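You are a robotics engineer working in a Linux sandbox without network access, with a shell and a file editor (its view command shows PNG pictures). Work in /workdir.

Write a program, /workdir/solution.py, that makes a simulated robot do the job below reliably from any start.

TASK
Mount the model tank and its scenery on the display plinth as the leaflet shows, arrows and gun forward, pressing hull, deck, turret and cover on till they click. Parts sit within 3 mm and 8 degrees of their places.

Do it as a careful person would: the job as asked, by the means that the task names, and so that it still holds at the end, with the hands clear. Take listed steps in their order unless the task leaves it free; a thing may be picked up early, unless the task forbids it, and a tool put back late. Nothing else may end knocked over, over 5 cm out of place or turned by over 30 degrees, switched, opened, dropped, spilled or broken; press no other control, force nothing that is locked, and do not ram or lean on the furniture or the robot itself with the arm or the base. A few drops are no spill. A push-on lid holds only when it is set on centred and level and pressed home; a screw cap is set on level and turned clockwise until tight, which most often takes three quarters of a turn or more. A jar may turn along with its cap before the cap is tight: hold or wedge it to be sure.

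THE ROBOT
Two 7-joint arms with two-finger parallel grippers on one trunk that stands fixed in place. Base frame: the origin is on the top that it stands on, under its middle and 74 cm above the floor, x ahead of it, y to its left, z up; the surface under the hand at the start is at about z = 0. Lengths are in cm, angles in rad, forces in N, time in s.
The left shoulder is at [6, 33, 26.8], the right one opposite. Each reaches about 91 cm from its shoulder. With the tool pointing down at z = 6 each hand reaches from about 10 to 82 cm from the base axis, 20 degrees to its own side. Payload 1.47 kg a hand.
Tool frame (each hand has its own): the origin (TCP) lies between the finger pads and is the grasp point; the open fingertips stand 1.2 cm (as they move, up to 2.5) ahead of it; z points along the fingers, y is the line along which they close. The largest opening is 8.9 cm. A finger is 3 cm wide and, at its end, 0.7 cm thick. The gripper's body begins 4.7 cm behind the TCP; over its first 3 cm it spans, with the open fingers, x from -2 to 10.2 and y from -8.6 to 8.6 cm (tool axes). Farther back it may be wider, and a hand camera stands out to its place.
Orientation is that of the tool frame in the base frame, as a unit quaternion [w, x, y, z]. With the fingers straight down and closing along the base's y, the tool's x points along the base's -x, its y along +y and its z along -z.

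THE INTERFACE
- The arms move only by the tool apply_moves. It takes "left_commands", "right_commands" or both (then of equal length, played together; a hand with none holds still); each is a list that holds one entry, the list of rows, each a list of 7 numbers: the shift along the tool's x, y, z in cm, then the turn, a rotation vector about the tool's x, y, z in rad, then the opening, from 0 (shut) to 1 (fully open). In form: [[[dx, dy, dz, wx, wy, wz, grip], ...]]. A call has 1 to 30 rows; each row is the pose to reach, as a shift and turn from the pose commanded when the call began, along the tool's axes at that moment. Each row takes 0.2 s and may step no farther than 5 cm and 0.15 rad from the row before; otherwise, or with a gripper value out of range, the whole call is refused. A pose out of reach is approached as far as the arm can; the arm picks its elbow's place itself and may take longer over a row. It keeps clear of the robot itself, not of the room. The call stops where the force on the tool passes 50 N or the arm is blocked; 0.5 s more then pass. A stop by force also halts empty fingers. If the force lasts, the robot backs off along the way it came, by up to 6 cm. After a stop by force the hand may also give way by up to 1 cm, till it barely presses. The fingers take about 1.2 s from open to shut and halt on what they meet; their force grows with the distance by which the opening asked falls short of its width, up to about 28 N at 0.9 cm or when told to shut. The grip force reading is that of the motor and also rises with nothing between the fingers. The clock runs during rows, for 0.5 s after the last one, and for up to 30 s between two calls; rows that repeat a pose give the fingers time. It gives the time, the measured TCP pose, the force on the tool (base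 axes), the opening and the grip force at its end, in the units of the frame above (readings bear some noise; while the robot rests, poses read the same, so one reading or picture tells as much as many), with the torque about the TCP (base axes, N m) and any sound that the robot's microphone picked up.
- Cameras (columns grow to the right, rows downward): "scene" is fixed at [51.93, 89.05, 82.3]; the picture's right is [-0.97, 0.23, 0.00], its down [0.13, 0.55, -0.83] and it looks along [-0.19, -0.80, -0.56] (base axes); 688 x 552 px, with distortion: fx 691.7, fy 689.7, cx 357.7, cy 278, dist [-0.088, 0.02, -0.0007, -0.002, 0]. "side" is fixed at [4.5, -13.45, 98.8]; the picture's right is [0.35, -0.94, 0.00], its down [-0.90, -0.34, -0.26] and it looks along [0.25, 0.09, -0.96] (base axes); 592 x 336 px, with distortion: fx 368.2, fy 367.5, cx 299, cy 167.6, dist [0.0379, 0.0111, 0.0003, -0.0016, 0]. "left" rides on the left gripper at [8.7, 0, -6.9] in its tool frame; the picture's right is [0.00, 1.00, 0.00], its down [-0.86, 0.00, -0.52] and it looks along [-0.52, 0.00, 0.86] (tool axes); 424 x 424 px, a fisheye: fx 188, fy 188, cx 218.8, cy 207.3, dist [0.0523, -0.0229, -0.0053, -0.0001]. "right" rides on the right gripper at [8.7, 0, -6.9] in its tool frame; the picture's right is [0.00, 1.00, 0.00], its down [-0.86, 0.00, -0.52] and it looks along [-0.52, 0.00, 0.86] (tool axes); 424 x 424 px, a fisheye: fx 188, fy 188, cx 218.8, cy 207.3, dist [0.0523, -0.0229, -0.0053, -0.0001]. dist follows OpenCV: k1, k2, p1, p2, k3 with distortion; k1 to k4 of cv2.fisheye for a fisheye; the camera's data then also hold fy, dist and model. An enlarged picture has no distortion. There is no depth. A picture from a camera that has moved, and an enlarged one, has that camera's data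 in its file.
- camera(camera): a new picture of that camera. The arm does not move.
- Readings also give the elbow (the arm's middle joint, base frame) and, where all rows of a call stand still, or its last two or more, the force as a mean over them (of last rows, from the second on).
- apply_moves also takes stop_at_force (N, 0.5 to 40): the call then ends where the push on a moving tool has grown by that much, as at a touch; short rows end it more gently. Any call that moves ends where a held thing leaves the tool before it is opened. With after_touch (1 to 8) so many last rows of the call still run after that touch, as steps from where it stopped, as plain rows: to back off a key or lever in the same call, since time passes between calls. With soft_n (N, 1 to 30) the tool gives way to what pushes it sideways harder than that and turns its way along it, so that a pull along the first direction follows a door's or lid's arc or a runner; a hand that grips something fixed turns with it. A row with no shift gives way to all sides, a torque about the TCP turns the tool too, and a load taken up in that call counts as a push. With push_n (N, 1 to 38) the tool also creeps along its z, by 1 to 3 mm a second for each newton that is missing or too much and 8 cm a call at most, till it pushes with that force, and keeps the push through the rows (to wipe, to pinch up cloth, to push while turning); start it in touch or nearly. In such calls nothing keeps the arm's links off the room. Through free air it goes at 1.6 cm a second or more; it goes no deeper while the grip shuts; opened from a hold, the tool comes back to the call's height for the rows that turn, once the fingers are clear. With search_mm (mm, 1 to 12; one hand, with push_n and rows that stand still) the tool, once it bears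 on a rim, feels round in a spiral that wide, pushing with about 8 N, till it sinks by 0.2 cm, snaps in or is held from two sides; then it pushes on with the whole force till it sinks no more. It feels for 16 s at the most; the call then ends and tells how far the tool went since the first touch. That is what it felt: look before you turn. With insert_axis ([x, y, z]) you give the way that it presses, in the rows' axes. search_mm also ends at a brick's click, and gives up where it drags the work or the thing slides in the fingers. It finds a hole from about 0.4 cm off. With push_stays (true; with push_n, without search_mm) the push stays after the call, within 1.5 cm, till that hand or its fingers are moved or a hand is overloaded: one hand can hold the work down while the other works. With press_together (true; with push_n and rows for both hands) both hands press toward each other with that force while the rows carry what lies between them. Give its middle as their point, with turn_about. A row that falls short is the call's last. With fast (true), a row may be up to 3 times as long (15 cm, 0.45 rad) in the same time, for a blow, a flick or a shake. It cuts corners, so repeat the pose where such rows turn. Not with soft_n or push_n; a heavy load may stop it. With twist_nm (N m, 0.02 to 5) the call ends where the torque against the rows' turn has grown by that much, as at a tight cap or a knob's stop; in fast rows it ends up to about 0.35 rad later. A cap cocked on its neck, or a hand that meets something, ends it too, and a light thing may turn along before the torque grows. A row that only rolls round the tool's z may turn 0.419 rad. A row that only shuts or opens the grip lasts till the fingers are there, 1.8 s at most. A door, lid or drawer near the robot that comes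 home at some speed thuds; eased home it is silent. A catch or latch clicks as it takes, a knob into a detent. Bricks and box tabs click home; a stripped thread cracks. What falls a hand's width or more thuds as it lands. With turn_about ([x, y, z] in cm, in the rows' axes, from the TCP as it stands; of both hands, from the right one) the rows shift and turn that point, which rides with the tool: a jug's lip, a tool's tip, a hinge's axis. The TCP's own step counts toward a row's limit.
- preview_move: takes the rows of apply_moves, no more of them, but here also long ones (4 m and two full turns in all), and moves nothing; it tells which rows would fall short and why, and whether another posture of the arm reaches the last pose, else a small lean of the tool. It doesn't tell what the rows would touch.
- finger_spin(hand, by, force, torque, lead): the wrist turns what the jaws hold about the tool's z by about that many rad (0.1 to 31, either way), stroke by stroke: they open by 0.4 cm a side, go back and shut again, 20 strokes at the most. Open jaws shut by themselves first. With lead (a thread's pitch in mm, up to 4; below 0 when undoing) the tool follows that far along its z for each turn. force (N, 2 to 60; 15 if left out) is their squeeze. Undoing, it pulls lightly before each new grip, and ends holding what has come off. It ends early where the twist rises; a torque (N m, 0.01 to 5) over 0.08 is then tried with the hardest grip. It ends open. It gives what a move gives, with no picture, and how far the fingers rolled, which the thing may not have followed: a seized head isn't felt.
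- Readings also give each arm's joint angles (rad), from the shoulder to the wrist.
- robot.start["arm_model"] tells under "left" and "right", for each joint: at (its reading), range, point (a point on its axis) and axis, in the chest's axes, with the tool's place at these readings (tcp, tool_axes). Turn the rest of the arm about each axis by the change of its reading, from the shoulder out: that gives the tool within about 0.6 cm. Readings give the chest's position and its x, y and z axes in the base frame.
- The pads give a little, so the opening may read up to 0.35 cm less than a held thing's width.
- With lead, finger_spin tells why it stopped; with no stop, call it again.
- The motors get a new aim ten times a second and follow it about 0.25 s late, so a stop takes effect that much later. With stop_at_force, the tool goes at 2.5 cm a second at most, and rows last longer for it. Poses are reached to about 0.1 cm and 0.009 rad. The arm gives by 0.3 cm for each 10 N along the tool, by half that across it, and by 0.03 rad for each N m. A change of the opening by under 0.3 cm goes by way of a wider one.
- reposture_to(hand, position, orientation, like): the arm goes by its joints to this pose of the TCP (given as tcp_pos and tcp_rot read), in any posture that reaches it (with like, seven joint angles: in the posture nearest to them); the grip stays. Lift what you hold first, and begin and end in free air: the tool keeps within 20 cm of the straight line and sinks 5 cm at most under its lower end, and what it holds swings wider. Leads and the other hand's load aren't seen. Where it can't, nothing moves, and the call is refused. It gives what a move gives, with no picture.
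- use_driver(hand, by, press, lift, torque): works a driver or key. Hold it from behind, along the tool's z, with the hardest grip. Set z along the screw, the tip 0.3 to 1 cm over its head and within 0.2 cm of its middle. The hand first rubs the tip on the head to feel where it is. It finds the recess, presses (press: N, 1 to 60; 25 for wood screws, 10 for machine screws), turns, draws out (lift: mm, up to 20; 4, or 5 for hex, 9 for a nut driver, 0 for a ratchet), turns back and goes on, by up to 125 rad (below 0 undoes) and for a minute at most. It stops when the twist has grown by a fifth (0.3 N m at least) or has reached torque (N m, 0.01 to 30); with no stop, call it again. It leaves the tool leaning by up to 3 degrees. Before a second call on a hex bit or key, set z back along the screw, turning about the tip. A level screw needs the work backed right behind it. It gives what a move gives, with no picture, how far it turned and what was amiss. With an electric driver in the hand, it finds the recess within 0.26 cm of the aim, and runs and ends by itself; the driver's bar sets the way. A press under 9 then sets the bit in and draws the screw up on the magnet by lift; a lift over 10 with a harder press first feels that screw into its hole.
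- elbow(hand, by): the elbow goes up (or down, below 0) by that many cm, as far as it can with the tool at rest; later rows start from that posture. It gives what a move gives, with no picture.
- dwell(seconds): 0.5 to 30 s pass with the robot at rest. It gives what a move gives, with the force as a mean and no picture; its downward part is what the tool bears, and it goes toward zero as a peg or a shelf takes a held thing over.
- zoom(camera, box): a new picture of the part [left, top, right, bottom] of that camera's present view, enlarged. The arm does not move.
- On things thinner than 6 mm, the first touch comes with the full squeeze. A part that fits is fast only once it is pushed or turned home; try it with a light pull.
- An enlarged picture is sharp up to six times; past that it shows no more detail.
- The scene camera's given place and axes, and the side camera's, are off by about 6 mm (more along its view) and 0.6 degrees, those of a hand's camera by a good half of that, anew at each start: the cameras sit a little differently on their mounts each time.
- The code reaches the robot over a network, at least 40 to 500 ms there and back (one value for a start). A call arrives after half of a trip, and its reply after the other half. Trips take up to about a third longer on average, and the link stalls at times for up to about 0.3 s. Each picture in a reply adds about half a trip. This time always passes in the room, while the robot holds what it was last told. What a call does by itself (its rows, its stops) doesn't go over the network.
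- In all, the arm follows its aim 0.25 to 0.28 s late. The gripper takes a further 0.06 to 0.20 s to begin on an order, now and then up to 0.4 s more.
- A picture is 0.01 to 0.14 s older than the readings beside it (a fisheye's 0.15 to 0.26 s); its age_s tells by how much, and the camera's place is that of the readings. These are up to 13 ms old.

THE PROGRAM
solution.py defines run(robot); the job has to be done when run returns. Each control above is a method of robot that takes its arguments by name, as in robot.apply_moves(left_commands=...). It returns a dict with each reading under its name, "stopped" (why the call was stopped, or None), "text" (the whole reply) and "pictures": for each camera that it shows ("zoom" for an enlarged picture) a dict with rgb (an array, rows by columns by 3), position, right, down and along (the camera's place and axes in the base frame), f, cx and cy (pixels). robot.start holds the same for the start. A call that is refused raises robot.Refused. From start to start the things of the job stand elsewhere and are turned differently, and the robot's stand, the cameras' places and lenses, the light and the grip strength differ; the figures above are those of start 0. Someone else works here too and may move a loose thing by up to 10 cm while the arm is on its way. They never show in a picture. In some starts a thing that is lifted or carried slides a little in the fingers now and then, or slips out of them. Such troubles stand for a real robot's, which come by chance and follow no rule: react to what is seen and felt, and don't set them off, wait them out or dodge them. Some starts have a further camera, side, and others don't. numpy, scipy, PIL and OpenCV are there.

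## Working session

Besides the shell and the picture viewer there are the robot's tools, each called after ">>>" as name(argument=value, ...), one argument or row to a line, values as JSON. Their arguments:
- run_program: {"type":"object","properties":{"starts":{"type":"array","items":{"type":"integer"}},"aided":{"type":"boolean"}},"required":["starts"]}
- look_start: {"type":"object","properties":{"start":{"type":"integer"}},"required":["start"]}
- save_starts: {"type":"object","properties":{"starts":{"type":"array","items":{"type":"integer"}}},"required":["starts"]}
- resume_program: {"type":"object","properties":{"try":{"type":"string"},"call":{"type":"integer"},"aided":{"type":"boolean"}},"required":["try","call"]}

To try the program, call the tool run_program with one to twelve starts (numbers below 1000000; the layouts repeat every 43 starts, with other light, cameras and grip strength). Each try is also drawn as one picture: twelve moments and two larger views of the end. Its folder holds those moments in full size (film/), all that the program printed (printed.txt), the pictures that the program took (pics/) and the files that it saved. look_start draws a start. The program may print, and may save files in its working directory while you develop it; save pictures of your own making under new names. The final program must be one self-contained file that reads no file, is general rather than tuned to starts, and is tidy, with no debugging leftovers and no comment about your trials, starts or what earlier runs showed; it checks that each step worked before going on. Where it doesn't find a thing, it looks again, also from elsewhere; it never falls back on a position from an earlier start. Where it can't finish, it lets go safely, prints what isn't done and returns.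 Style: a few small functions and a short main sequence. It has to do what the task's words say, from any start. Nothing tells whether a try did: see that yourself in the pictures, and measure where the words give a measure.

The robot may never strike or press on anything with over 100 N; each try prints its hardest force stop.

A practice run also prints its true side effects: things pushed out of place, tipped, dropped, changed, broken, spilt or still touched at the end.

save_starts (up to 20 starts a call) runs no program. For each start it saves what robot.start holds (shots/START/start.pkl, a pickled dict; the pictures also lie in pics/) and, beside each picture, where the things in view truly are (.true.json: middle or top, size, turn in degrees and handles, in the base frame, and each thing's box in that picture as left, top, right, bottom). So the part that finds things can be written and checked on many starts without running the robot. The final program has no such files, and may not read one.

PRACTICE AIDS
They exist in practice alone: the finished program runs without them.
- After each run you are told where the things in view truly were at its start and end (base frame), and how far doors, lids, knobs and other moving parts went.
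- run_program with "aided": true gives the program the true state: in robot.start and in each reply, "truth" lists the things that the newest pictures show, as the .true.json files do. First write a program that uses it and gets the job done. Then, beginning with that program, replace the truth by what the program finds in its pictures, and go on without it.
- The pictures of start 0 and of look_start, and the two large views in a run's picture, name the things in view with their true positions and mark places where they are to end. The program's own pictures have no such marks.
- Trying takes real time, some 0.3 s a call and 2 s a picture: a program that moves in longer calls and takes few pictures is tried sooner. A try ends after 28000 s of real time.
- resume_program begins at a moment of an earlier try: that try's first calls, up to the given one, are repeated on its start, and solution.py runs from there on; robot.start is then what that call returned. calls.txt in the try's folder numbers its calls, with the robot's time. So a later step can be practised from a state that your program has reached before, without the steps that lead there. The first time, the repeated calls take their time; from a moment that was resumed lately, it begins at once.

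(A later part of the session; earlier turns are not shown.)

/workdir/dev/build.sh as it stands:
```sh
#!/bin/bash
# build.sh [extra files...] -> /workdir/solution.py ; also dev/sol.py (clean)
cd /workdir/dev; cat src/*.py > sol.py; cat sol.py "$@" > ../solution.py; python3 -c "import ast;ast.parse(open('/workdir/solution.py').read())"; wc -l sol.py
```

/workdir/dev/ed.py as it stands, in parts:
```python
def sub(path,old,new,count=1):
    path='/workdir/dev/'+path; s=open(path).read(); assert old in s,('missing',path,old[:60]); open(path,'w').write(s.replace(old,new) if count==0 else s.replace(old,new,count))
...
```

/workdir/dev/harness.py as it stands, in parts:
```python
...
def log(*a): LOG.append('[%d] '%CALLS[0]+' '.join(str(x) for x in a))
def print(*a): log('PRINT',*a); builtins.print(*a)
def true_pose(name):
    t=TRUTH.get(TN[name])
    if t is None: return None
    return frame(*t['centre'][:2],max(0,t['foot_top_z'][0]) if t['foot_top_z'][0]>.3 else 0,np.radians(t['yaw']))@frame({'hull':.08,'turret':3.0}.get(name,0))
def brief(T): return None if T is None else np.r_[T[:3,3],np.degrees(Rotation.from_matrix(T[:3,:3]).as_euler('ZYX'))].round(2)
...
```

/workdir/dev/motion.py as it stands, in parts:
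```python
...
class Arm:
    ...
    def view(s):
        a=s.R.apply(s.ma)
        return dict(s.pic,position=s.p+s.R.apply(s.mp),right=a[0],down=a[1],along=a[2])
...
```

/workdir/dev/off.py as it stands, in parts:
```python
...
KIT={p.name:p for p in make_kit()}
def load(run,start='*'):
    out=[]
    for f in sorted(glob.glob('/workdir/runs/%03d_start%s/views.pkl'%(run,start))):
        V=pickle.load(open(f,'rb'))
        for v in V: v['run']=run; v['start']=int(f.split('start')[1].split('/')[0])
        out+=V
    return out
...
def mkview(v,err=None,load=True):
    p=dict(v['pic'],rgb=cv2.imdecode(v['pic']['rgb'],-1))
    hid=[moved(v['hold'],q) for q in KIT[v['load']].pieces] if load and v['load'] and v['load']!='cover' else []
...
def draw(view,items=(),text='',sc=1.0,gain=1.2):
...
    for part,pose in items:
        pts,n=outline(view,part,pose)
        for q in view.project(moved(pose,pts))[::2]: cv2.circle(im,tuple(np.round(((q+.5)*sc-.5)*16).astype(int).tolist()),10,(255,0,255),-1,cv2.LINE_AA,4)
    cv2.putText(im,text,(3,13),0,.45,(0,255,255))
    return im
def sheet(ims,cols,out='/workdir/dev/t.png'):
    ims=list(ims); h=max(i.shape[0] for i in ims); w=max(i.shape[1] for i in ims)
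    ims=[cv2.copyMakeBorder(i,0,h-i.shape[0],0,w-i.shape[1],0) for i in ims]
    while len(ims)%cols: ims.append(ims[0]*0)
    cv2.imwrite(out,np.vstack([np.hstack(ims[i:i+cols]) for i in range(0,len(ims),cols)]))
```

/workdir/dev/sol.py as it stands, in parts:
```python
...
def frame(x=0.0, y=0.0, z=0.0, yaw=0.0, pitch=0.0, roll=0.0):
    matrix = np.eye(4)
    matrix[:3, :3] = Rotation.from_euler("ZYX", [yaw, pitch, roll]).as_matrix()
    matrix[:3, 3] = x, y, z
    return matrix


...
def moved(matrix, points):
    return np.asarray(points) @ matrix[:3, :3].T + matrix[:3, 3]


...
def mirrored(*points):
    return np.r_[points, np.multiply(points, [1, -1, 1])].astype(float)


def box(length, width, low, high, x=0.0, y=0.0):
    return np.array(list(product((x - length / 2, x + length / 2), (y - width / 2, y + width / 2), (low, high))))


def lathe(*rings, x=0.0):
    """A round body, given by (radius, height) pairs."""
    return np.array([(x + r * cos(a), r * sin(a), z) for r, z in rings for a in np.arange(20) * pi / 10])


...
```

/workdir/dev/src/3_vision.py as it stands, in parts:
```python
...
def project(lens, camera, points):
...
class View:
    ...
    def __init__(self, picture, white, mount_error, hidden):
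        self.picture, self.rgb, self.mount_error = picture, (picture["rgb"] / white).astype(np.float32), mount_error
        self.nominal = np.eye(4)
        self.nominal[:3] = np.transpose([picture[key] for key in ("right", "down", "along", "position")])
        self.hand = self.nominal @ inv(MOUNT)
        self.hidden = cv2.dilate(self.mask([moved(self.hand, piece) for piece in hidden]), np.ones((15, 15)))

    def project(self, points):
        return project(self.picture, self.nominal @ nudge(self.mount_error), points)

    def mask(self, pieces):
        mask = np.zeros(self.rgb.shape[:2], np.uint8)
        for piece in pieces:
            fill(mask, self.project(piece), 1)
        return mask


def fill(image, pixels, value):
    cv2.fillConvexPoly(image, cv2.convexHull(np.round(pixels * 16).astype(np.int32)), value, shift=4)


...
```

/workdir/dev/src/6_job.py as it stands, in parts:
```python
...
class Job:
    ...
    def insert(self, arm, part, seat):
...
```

```bash
cd /workdir/dev; cat off.py; echo -----; cat ed.py; echo -----; cat lg.py; echo ----; cat common.py; ls /workdir/runs | tail -40; nproc; free -g; df -h /workdir
```

```text
import sys,pickle,glob; sys.path.insert(0,'/workdir/dev')
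from sol import *
np.set_printoptions(precision=3,suppress=True,linewidth=200)
TN={'plinth':'display plinth','wall':'miniature brick wall','name plate':'name plate','drums':'miniature oil drums','tree':'miniature fir tree','hull':'tracked lower hull','deck':'model deck','turret':'model turret','cover':'clear display cover'}
KIT={p.name:p for p in make_kit()}
def load(run,start='*'):
    out=[]
    for f in sorted(glob.glob('/workdir/runs/%03d_start%s/views.pkl'%(run,start))):
        V=pickle.load(open(f,'rb'))
        for v in V: v['run']=run; v['start']=int(f.split('start')[1].split('/')[0])
        out+=V
    return out
WH={}
def white(v):
    k=v['run'],v['start'],v['side']
    if k not in WH: WH[k]=np.median(cv2.imread('/workdir/runs/%03d_start%d/pics/000_%s.png'%k)[-55:-25,180:260,::-1],axis=(0,1))
    return WH[k]
def mkview(v,err=None,load=True):
    p=dict(v['pic'],rgb=cv2.imdecode(v['pic']['rgb'],-1))
    hid=[moved(v['hold'],q) for q in KIT[v['load']].pieces] if load and v['load'] and v['load']!='cover' else []
    return View(p,white(v),v['err'] if err is None else err,[*fingers(v['opening']),*hid])
def true_pose(v,name):
    t=v['truth'].get(TN[name])
    if t is None: return None
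    return frame(*t['centre'][:2],t['foot_top_z'][0] if t['foot_top_z'][0]>.3 else 0,np.radians(t['yaw']))@frame({'hull':.08,'turret':3.0}.get(name,0))
def brief(T): return np.r_[T[:3,3],np.degrees(Rotation.from_matrix(T[:3,:3]).as_euler('ZYX'))].round(3)
def draw(view,items=(),text='',sc=1.0,gain=1.2):
    im=cv2.resize(np.clip(view.rgb[...,::-1]*170*gain,0,255).astype(np.uint8),None,fx=sc,fy=sc,interpolation=cv2.INTER_CUBIC if sc>1 else cv2.INTER_AREA)
    for part,pose in items:
        pts,n=outline(view,part,pose)
        for q in view.project(moved(pose,pts))[::2]: cv2.circle(im,tuple(np.round(((q+.5)*sc-.5)*16).astype(int).tolist()),10,(255,0,255),-1,cv2.LINE_AA,4)
    cv2.putText(im,text,(3,13),0,.45,(0,255,255))
    return im
def sheet(ims,cols,out='/workdir/dev/t.png'):
    ims=list(ims); h=max(i.shape[0] for i in ims); w=max(i.shape[1] for i in ims)
    ims=[cv2.copyMakeBorder(i,0,h-i.shape[0],0,w-i.shape[1],0) for i in ims]
    while len(ims)%cols: ims.append(ims[0]*0)
    cv2.imwrite(out,np.vstack([np.hstack(ims[i:i+cols]) for i in range(0,len(ims),cols)]))
-----
def sub(path,old,new,count=1):
    path='/workdir/dev/'+path; s=open(path).read(); assert old in s,('missing',path,old[:60]); open(path,'w').write(s.replace(old,new) if count==0 else s.replace(old,new,count))
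def between(path,a,b,new):
    path='/workdir/dev/'+path; s=open(path).read(); i=s.index(a); j=s.index(b,i+1) if b else len(s); open(path,'w').write(s[:i]+new+s[j:])
-----
import sys,glob,re
# compact log view: lg.py run [starts] ; env V=1 for more
import os
pat=os.environ.get('P','SLID|PRINT|CRASH|Error|MOVED|GAVE|preview|HEARD|stopped|SHORT|END|calibrated|recover|WARN')
for st in (sys.argv[2:] or ['*']):
  for f in sorted(glob.glob('/workdir/runs/%03d_start%s/log.txt'%(int(sys.argv[1]),st)),key=lambda f:int(f.split('start')[1].split('/')[0])):
    L=open(f).read().split('\n'); cur=None; n={}
    for l in L:
        if '=====' in l: cur=l.split('===== ')[1].split(' t ')[0][-5:]
        if ' touch ' in l: n[cur]=n.get(cur,0)+1
    print('##',f.split('/')[-2],'touches',' '.join('%s:%d'%x for x in n.items()))
    seen={}
    for l in L:
        key=re.sub(r'[-\d\s.,]','',l)[:22]; seen[key]=seen.get(key,0)+1
        if re.search(pat,l) and seen[key]<=int(os.environ.get('N',3)): print('  ',re.sub(' +',' ',l)[:int(os.environ.get('W',170))])
----
import json, pickle, glob, numpy as np
def truth(s):
    t={}
    for f in glob.glob(f'/workdir/shots/{s}/pics/*.true.json'):
        for th in json.load(open(f))['things']:
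            t[th['name']]=th
    return t
def start(s):
    return pickle.load(open(f'/workdir/shots/{s}/start.pkl','rb'))
002_start1
005_start0
006_start0
007_start8
008_start8
009_start8
010_start8
011_start8
012_start8
013_start8
014_start8
015_start8
016_start8
017_start8
018_start8
019_start8
020_start8
021_start8
022_start8
023_start1
024_start1
025_start0
026_start29
026_start4
026_start5
027_start1
027_start2
027_start3
027_start8
028_start6
028_start8
028_start9
2
               total        used        free      shared  buff/cache   available
Mem:               3           0           3           0           0           3
Swap:              0           0           0
Filesystem      Size  Used Avail Use% Mounted on
/dev/vda        252G  2.1G   80G   3% /
```

```bash
cd /workdir/dev; cat > a1.py <<'E'
from off import *
V=load(27)+load(28)
S=[v for v in V if '_survey' in v['stack']]
print(len(V),len(S))
sheet([draw(mkview(v),text=str(v['start']),sc=1.3) for v in S[:9]],3)
E
python3 a1.py
```

```text
429 21
```

View /workdir/dev/t.png

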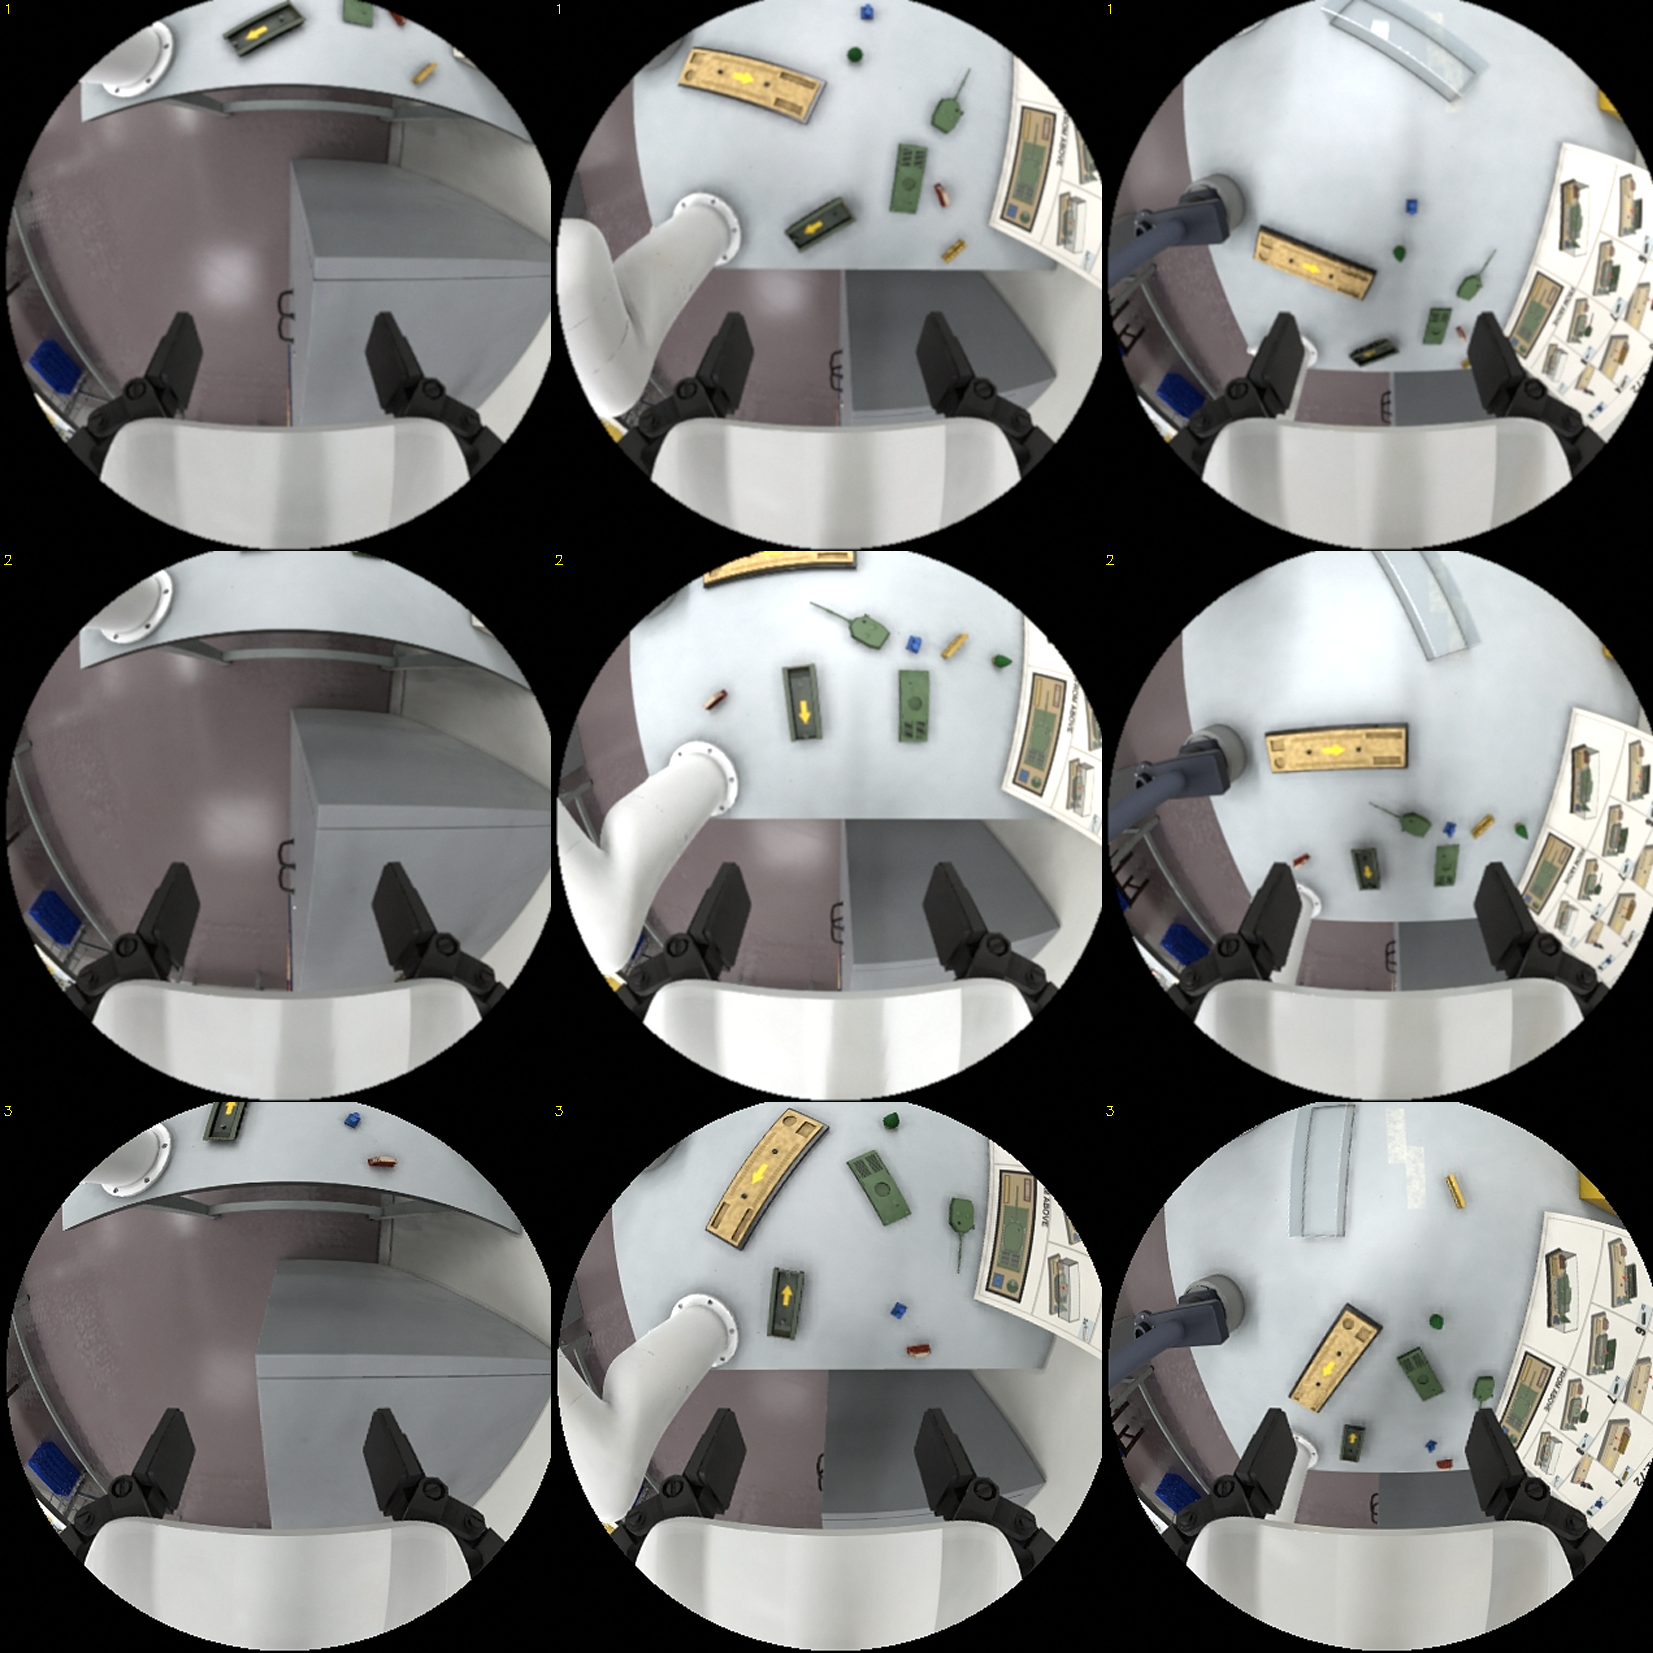

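View /workdir/start0/pics/000_scene.png

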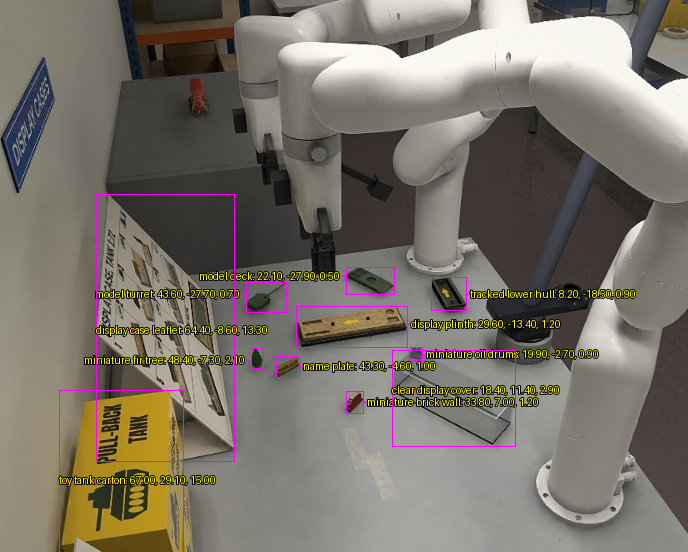

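```bash
cd /workdir/dev; cat > a1.py <<'E'
from off import *
V=load(27)+load(28)
S=[v for v in V if v['tag']=='cover' and v['start'] in (1,3,6,9)]
seen=set(); T=[]
for v in S:
    k=(v['start'],v['stack'][-1],v['load'])
    if k in seen or v['stack'][-1]=='_recover': continue
    seen.add(k); T.append(v)
w=mkview(T[0]); print(w.rgb.shape,w.picture['f'],{k:x for k,x in w.picture.items() if k!='rgb'})
sheet([draw(mkview(v),text='%d %s'%(v['start'],v['stack'][-1]),sc=.55,gain=1.0) for v in T],5)
E
python3 a1.py
```

```text
(424, 424, 3) 379.5 {'position': array([26.88,  8.12, 33.93]), 'right': array([ 1.   , -0.004, -0.001]), 'down': array([-0.003, -0.854,  0.52 ]), 'along': array([-0.003, -0.52 , -0.854]), 'f': 379.5, 'cx': 184.9, 'cy': 634.4, 'age_s': 0.169}
```

View /workdir/dev/t.png

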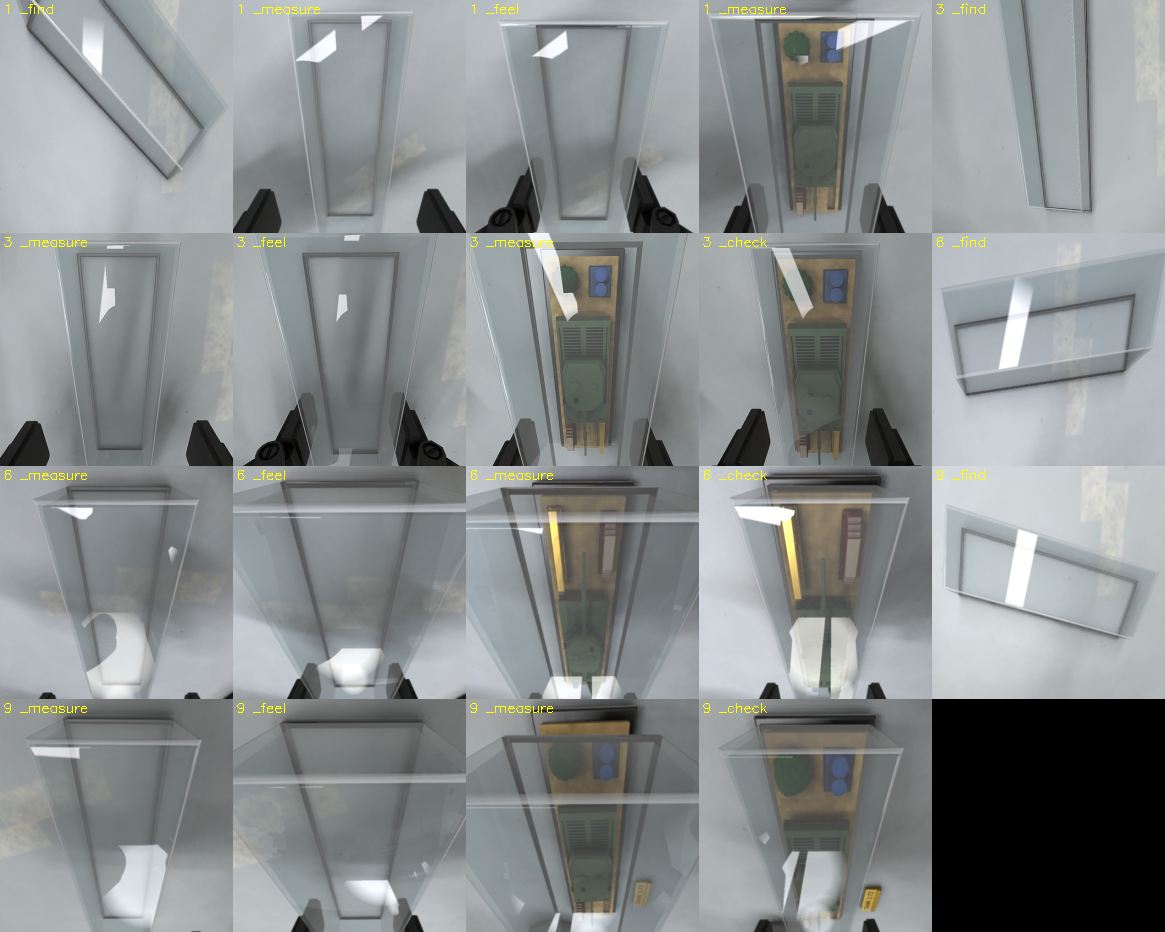

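```bash
cd /workdir/dev; cat > a1.py <<'E'
from off import *
V=load(27)+load(28)
T=[];seen=set()
for v in V:
    k=(v['run'],v['start'],v['tag'])
    if v['stack'][-1]=='_find' and k not in seen and v['tag']!='cover' and (v['run'],v['start']) in ((27,1),(27,3),(28,6),(28,9)): seen.add(k); T.append(v)
sheet([draw(mkview(v),text='%d %s'%(v['start'],v['tag']),sc=.55,gain=1.1) for v in T],7)
E
python3 a1.py
```

```text
(no output)
```

View /workdir/dev/t.png

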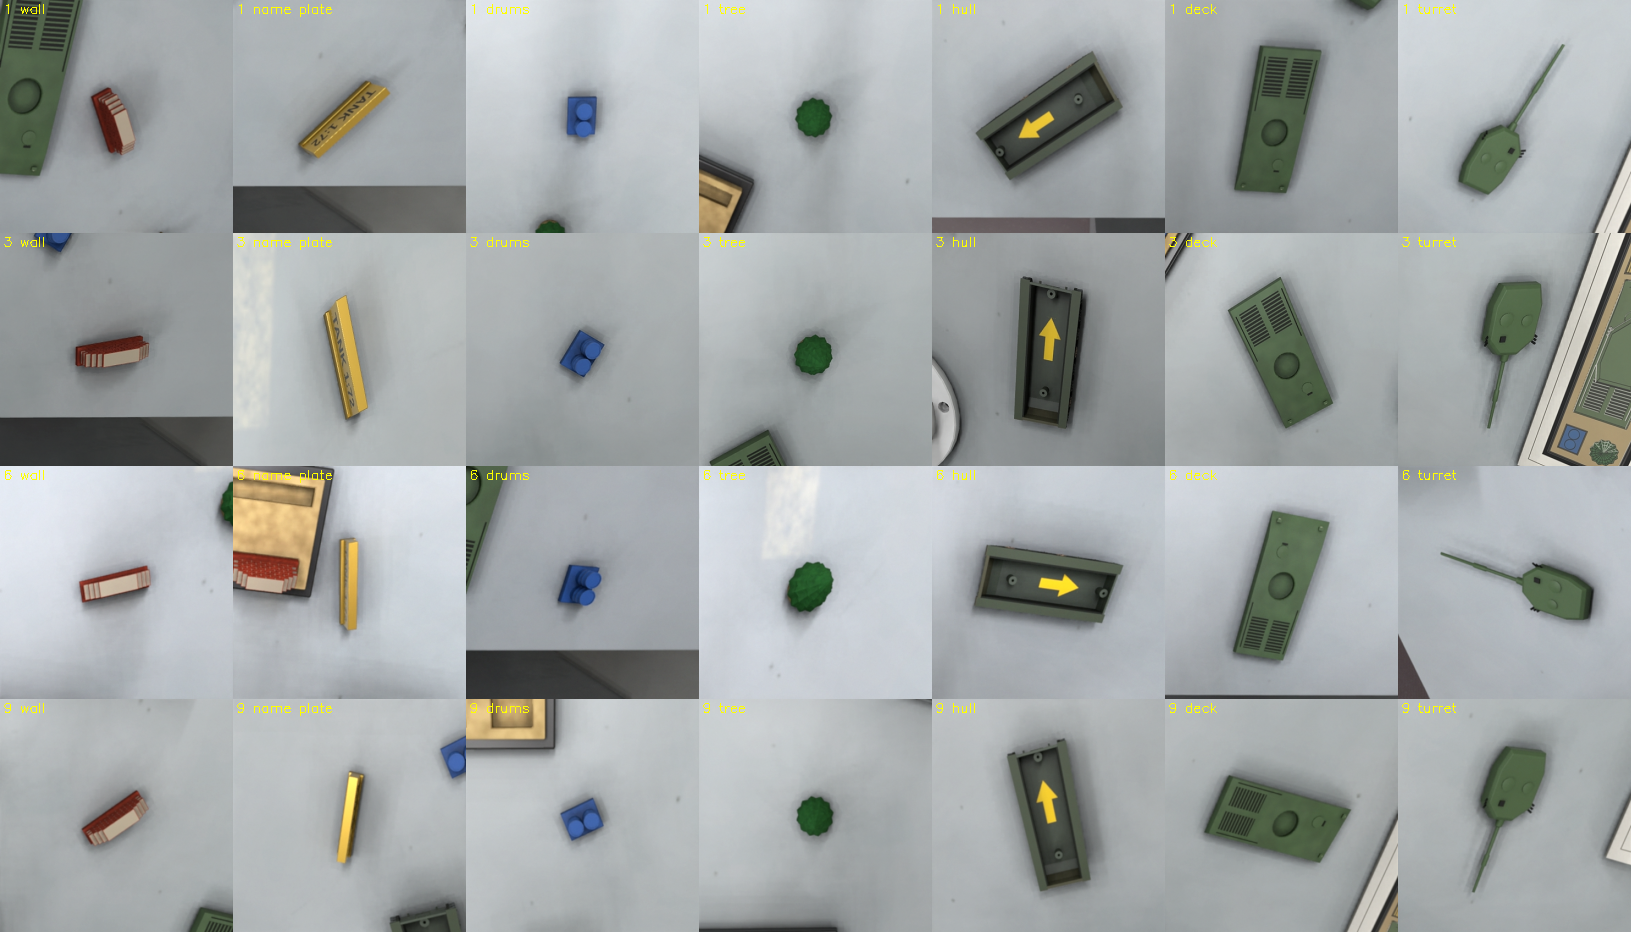

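```bash
cd /workdir/dev; cat > src/2_kit.py <<'E'
# ---------------------------------------------------------------- the kit

ONE_WAY = [(0, 0), (pi, pi)]
EITHER_WAY = list(product((0, pi), repeat=2))
ANY_WAY = list(product(np.arange(12) * pi / 6, (pi / 2, -pi / 2)))

# Colours are RGB as shares of the table's.
TABLE, BLACK, SAND, YELLOW = (1, 1, 1), (0.3, 0.29, 0.29), (1.05, 0.87, 0.55), (1.3, 1.05, 0.27)
BRICK, MORTAR, BRASS, BLUE = (0.62, 0.3, 0.24), (0.9, 0.72, 0.64), (0.95, 0.76, 0.36), (0.25, 0.42, 0.75)
FIR, OLIVE, GREEN, GRILLE = (0.18, 0.39, 0.2), (0.27, 0.3, 0.25), (0.42, 0.54, 0.36), (0.3, 0.36, 0.27)
RIM = (0.6, 0.6, 0.6)


@dataclass(eq=False)
class Part:
    """A part in its own frame: the origin is under its middle, and its front is toward -x."""
    name: str
    pieces: list                # convex point sets that make up its outline
    paints: list                # (point set, colour) pairs that draw it, in this order
    tint: tuple                 # RGB weights under which it is brighter than its surroundings
    seat: tuple = (0, 0, 0)     # its place in the plinth's frame
    depth: float = 0.0          # how far it sinks into its seat
    width: float = 0.0          # between the fingers
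    grip: float = 0.0           # height of the fingertips over its foot
    ways: list = None           # the hand's yaw on the part and over the plinth
    clicks: bool = False
    pose: np.ndarray = None     # where it was last seen

    @property
    def points(self):
        return np.vstack(self.pieces)


def painted(colour, *pieces):
    return [(piece, colour) for piece in pieces]


def arrow(tip, z):
    return painted(YELLOW, mirrored((tip, 0, z), (tip + 1.38, 0.81, z)), box(1.7, 0.68, z, z, x=tip + 2.15))


def make_kit():
    """The plinth, and then the parts in the order of the leaflet."""
    ground = box(19.31, 5.32, 1.1, 1.8)
    wall = [box(3.6, 1, 0, 0.4), *(box(3.47 - 0.475 * i, 0.69, 0.4, 1.555 + 0.239 * i) for i in range(4))]
    plate = [box(4.6, 0.8, 0, 0.4), box(4.6, 0.5, 0.4, 1.85)]
    drums = [box(2, 1.6, 0, 0.4), *(lathe((0.429, 0.4), (0.429, 1.72), x=x) for x in (-0.457, 0.457))]
    tree = [lathe((0.8, 0), (0.8, 0.4)), lathe((0.95, 0.7), (0.95, 1.4), (0.72, 2.4), (0.03, 4.2))]
    hull = [box(9.82, 4.1, 1.65, 1.8),
            mirrored((-4.7, 2, 1.6), (4.85, 2, 1.6), (-4.6, 2, 0.9), (4.6, 2, 0.9), (-3.3, 2, 0), (3.1, 2, 0))]
    deck = [mirrored((-4.92, 2.03, 0.33), (4.92, 2.03, 0.33), (-3.35, 1.94, 1), (4.84, 1.94, 1)), box(8.7, 2.5, 0, 0.3)]
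    octagon = [(-2.34, 0.69), (-1.33, 1.66), (1.12, 1.66), (2.34, 1.245)]
    turret = [mirrored(*[(x, y, z) for x, y in octagon for z in (0.35, 1.2)]), box(5.9, 0.22, 0.8, 1, x=-5.25)]
    rim = box(19.8, 5.8, 0, 0.15)
    return [
        Part("plinth", [ground], [(box(20.4, 6.4, 0, 1), BLACK), (ground, SAND), *arrow(-1.61, 1.8)], (0.5, 0.5, -1)),
        Part("wall", wall, [*painted(BRICK, *wall), (box(2.8, 0.6, 2.1, 2.1), MORTAR)], (1, -0.7, -0.7),
             (-7.2, 1.7, 1.3), 0.5, 0.71, 0.75, EITHER_WAY),
        Part("name plate", plate, painted(BRASS, *plate), (0.5, 0.5, -1.2), (-6.9, -1.8, 1.3), 0.5, 0.53, 0.75, EITHER_WAY),
        Part("drums", drums, painted(BLUE, *drums), (-1, -0.3, 1), (7.99, -1.33, 1.3), 0.5, 0.83, 0.75, EITHER_WAY),
        Part("tree", tree, painted(FIR, *tree), (-0.4, 0.2, -0.6), (8.1, 1.3, 1.3), 0.5, 2.0, 0.7, ANY_WAY),
        Part("hull", hull, painted(OLIVE, *hull) + arrow(-2.77, 0.63), (-0.4, 0, -0.4),
             (0.85, 0, 1.8), 0.25, 4.09, 0.6, ONE_WAY, True),
        Part("deck", deck, [*painted(GREEN, *deck), (box(2.4, 3, 1, 1, x=3.2), GRILLE)], (-0.5, 1, -0.8),
             (0.85, 0, 3.27), 0.3, 3.96, 0.48, ONE_WAY, True),
        Part("turret", turret, painted(GREEN, *turret), (-0.5, 1, -0.8), (0.63, 0, 3.9), 0.37, 3.43, 0.48, ONE_WAY, True),
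        Part("cover", [rim], [(box(19.9, 5.9, 0, 0), RIM), (box(19.3, 5.3, 0, 0), TABLE)], (-0.3, -0.3, -0.3),
             (0, 0, 1), 0.8, 5.82, 3.0, EITHER_WAY, True),
    ]


E
cat > src/4_search.py <<'E'
# ---------------------------------------------------------------- finding by colour

OPPONENTS = np.array([[0.25, 2, 0.6], [0.25, -2, 0.6], [0.25, 0, -1.2]], np.float32)


def signature(rgb):
    """Brightness, redness and yellowness on a log scale; all are zero for the table."""
    return np.log((rgb + 0.1) / 1.1) @ OPPONENTS


def overhead(view, part, grid, cell):
    """The signatures at a level grid of points, and how well each of them is seen."""
    pixels = view.project(grid).astype(np.float32)
    blur = 0.01 + 0.3 * np.median(norm(np.diff(pixels, axis=0), axis=2))
    rgb = cv2.remap(cv2.GaussianBlur(view.rgb, (0, 0), blur), pixels, None, cv2.INTER_LINEAR)
    seen = cv2.remap(1 - view.hidden, pixels, None, cv2.INTER_NEAREST).astype(np.float32)
    span = int((0.4 if part.name == "cover" else 4) / cell + 0.5) * 2 + 1
    table = cv2.morphologyEx(rgb[..., 2], cv2.MORPH_CLOSE, np.ones((span, span)))
    signs = signature(rgb / np.maximum(table, 0.45)[..., None])
    if part.name == "cover":    # all that shows of it is a faint, thin rim
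        signs[..., 0] = 0.35 * np.tanh(signs[..., 0] / 0.08)
    return signs * seen[..., None], seen


def drawing(view, part, pose, middle, radius, cell):
    """How the part at that pose would look on the grid round `middle`, and the area that it spans."""
    eye, count = view.nominal[:3, 3], 2 * radius + 1
    rgb, area = np.ones((3 * count, 3 * count, 3), np.float32), np.zeros((count, count), np.float32)
    for piece, colour in part.paints:
        rays = moved(pose, piece) - eye
        cells = (eye + rays * (middle[2] - eye[2]) / rays[:, 2:] - middle)[:, :2] / cell + radius
        fill(rgb, 3 * cells + 1, colour)
        fill(area, cells, 1)
    margin = cv2.getStructuringElement(cv2.MORPH_ELLIPSE, (2 * int(0.8 / cell) + 1,) * 2)
    return signature(cv2.blur(rgb, (5, 5))[1::3, 1::3]), cv2.dilate(area, margin)


def match(view, part, centre, reach, rests=(np.eye(4),)):
    """Slides and turns a drawing of the part over the table. Gives the best likeness, up to 1, and its pose."""
    size = norm(part.points, axis=1).max() + 1.5
    cell, turns = (0.25, 48) if reach > 10 else (size / 60, 72)
    radius, best = int(size / cell), (0, None)
    middle = np.r_[centre[:2], part.points[:, 2].mean()]
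    steps = np.arange(-int(reach / cell) - radius, int(reach / cell) + radius + 1) * cell
    signs, seen = overhead(view, part, middle + np.stack(np.meshgrid(steps, steps, 0), -1)[:, :, 0], cell)
    weights = np.dstack([0.3 + 0.7 * seen, (signs ** 2).sum(2)])
    for rest, yaw in product(rests, np.arange(turns) * 2 * pi / turns):
        pose = frame(*middle[:2], 0, yaw) @ rest
        drawn, area = drawing(view, part, pose, middle, radius, cell)
        likeness = (2 * cv2.matchTemplate(signs, drawn, cv2.TM_CCORR)
                    / cv2.matchTemplate(weights, np.dstack([(drawn ** 2).sum(2), area]), cv2.TM_CCORR))
        _, score, _, (i, j) = cv2.minMaxLoc(likeness)
        if score > best[0]:
            best = score, frame(steps[i + radius], steps[j + radius]) @ pose
    return best


E
python3 - <<'E'
import sys; sys.path.insert(0,'/workdir/dev')
from ed import *
sub('src/3_vision.py','''        self.hidden = cv2.dilate(self.mask([moved(self.hand, piece) for piece in hidden]), np.ones((15, 15)))
''','''        blank = cv2.erode(np.uint8(picture["rgb"].max(2) < 12), np.ones((5, 5)))
        self.hidden = cv2.dilate(blank | self.mask([moved(self.hand, piece) for piece in hidden]), np.ones((15, 15)))
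''')
E
./build.sh harness.py stub.py
cat > a1.py <<'E'
from off import *
import time
V=load(27)+load(28)
S=[v for v in V if '_survey' in v['stack']]
for i in range(0,len(S),3):
    out=[]; t0=time.time()
    for n,p in KIT.items():
        t=true_pose(S[i+2],n); good=[];bad=[]
        for v in S[i:i+3]:
            w=mkview(v,np.zeros(6)); s,P=match(w,p,(28,w.nominal[1,3]-10),30)
            d=brief(inv(t)@P)
            (good if norm(d[:2])<2 else bad).append((s,P,d))
        g=max(good,key=lambda x:x[0]) if good else None; b=max(bad,key=lambda x:x[0]) if bad else None
        out.append('%s %s/%s'%(n[-5:],g and '%.2f(%d)'%(g[0],g[2][3]),b and '%.2f(%d,%d)'%(b[0],*b[1][:2,3])))
    print(S[i]['start'],' '.join(out),'t %.0f'%(time.time()-t0))
E
python3 a1.py
```

```text
689 sol.py
1 linth 0.91(2)/0.40(30,-48) wall 0.79(172)/0.66(45,-37) plate 0.85(175)/0.72(7,-10) drums 0.91(-1)/0.34(37,-30) tree 0.94(-12)/0.59(37,-30) hull 0.94(-2)/None deck 0.95(-4)/0.72(24,-32) urret 0.93(0)/0.85(36,-29) cover None/0.42(57,-67) t 22
2 linth 0.95(-1)/0.44(31,-47) wall 0.80(29)/0.57(26,-80) plate 0.89(0)/0.42(26,-81) drums 0.94(-162)/0.37(36,-27) tree 0.85(25)/0.47(36,-27) hull 0.93(3)/0.63(39,-45) deck 0.95(3)/0.53(40,-45) urret 0.92(0)/0.56(15,-41) cover None/0.46(58,-47) t 22
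3 linth 0.92(-1)/0.41(29,-47) wall 0.88(-1)/0.66(35,14) plate 0.86(-1)/0.70(11,-15) drums 0.95(-3)/None tree 0.96(-141)/0.60(35,-31) hull 0.93(-3)/None deck 0.97(0)/0.68(19,-29) urret 0.92(5)/0.67(19,-32) cover None/0.45(33,-66) t 25
8 linth 0.95(0)/0.44(31,-48) wall 0.84(175)/0.58(27,-15) plate 0.80(7)/0.73(27,-1) drums 0.92(-111)/0.33(40,-34) tree 0.94(7)/0.62(43,-32) hull 0.92(0)/0.66(43,-30) deck 0.96(-1)/0.79(43,-30) urret 0.93(0)/0.84(40,-6) cover None/0.50(43,-67) t 27
6 linth 0.93(0)/0.43(30,-47) wall None/0.70(34,-5) plate 0.85(-178)/0.40(26,-80) drums 0.93(4)/0.60(36,10) tree 0.92(-67)/0.64(36,-29) hull 0.93(0)/0.79(36,-32) deck 0.95(1)/None urret 0.92(5)/0.87(37,-29) cover None/0.43(55,-66) t 26
8 linth 0.95(0)/0.44(31,-48) wall 0.85(175)/0.58(25,-14) plate 0.81(7)/0.73(27,0) drums 0.91(-96)/0.33(40,-34) tree 0.95(7)/0.62(43,-31) hull 0.92(0)/0.67(43,-30) deck 0.96(-1)/0.79(43,-30) urret 0.93(0)/0.85(40,-6) cover None/0.51(43,-67) t 25
9 linth 0.94(2)/0.41(30,-48) wall 0.86(1)/0.55(26,-81) plate 0.84(178)/0.77(9,-4) drums 0.89(-174)/0.31(27,-29) tree 0.89(-33)/0.63(47,-8) hull 0.93(2)/None deck 0.96(-1)/0.75(28,-28) urret 0.93(-1)/0.85(46,-7) cover None/0.48(57,-38) t 26
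```

```bash
cd /workdir/dev; cat > a2.py <<'E'
from off import *
V=load(27)+load(28)
S=[v for v in V if '_survey' in v['stack']]
ims=[]
for v in (S[2],S[11],S[14],S[20]):
    w=mkview(v,np.zeros(6)); st=np.arange(-140,141)*.25
    grid=np.r_[28,w.nominal[1,3]-8,0]+np.stack(np.meshgrid(st,st,0),-1)[:,:,0]
    for n in ('deck','cover'):
        s,seen=overhead(w,KIT[n],grid,.25)
        im=np.clip(160+s*(150 if n=='deck' else 400),0,255).astype(np.uint8) if n=='deck' else np.dstack([np.clip(255+s[...,0]*700,0,255).astype(np.uint8)]*3)
        ims.append(cv2.resize(im[::-1],None,fx=1.5,fy=1.5))
sheet(ims[::2]+ims[1::2],4)
E
python3 a2.py
```

```text
(no output)
```

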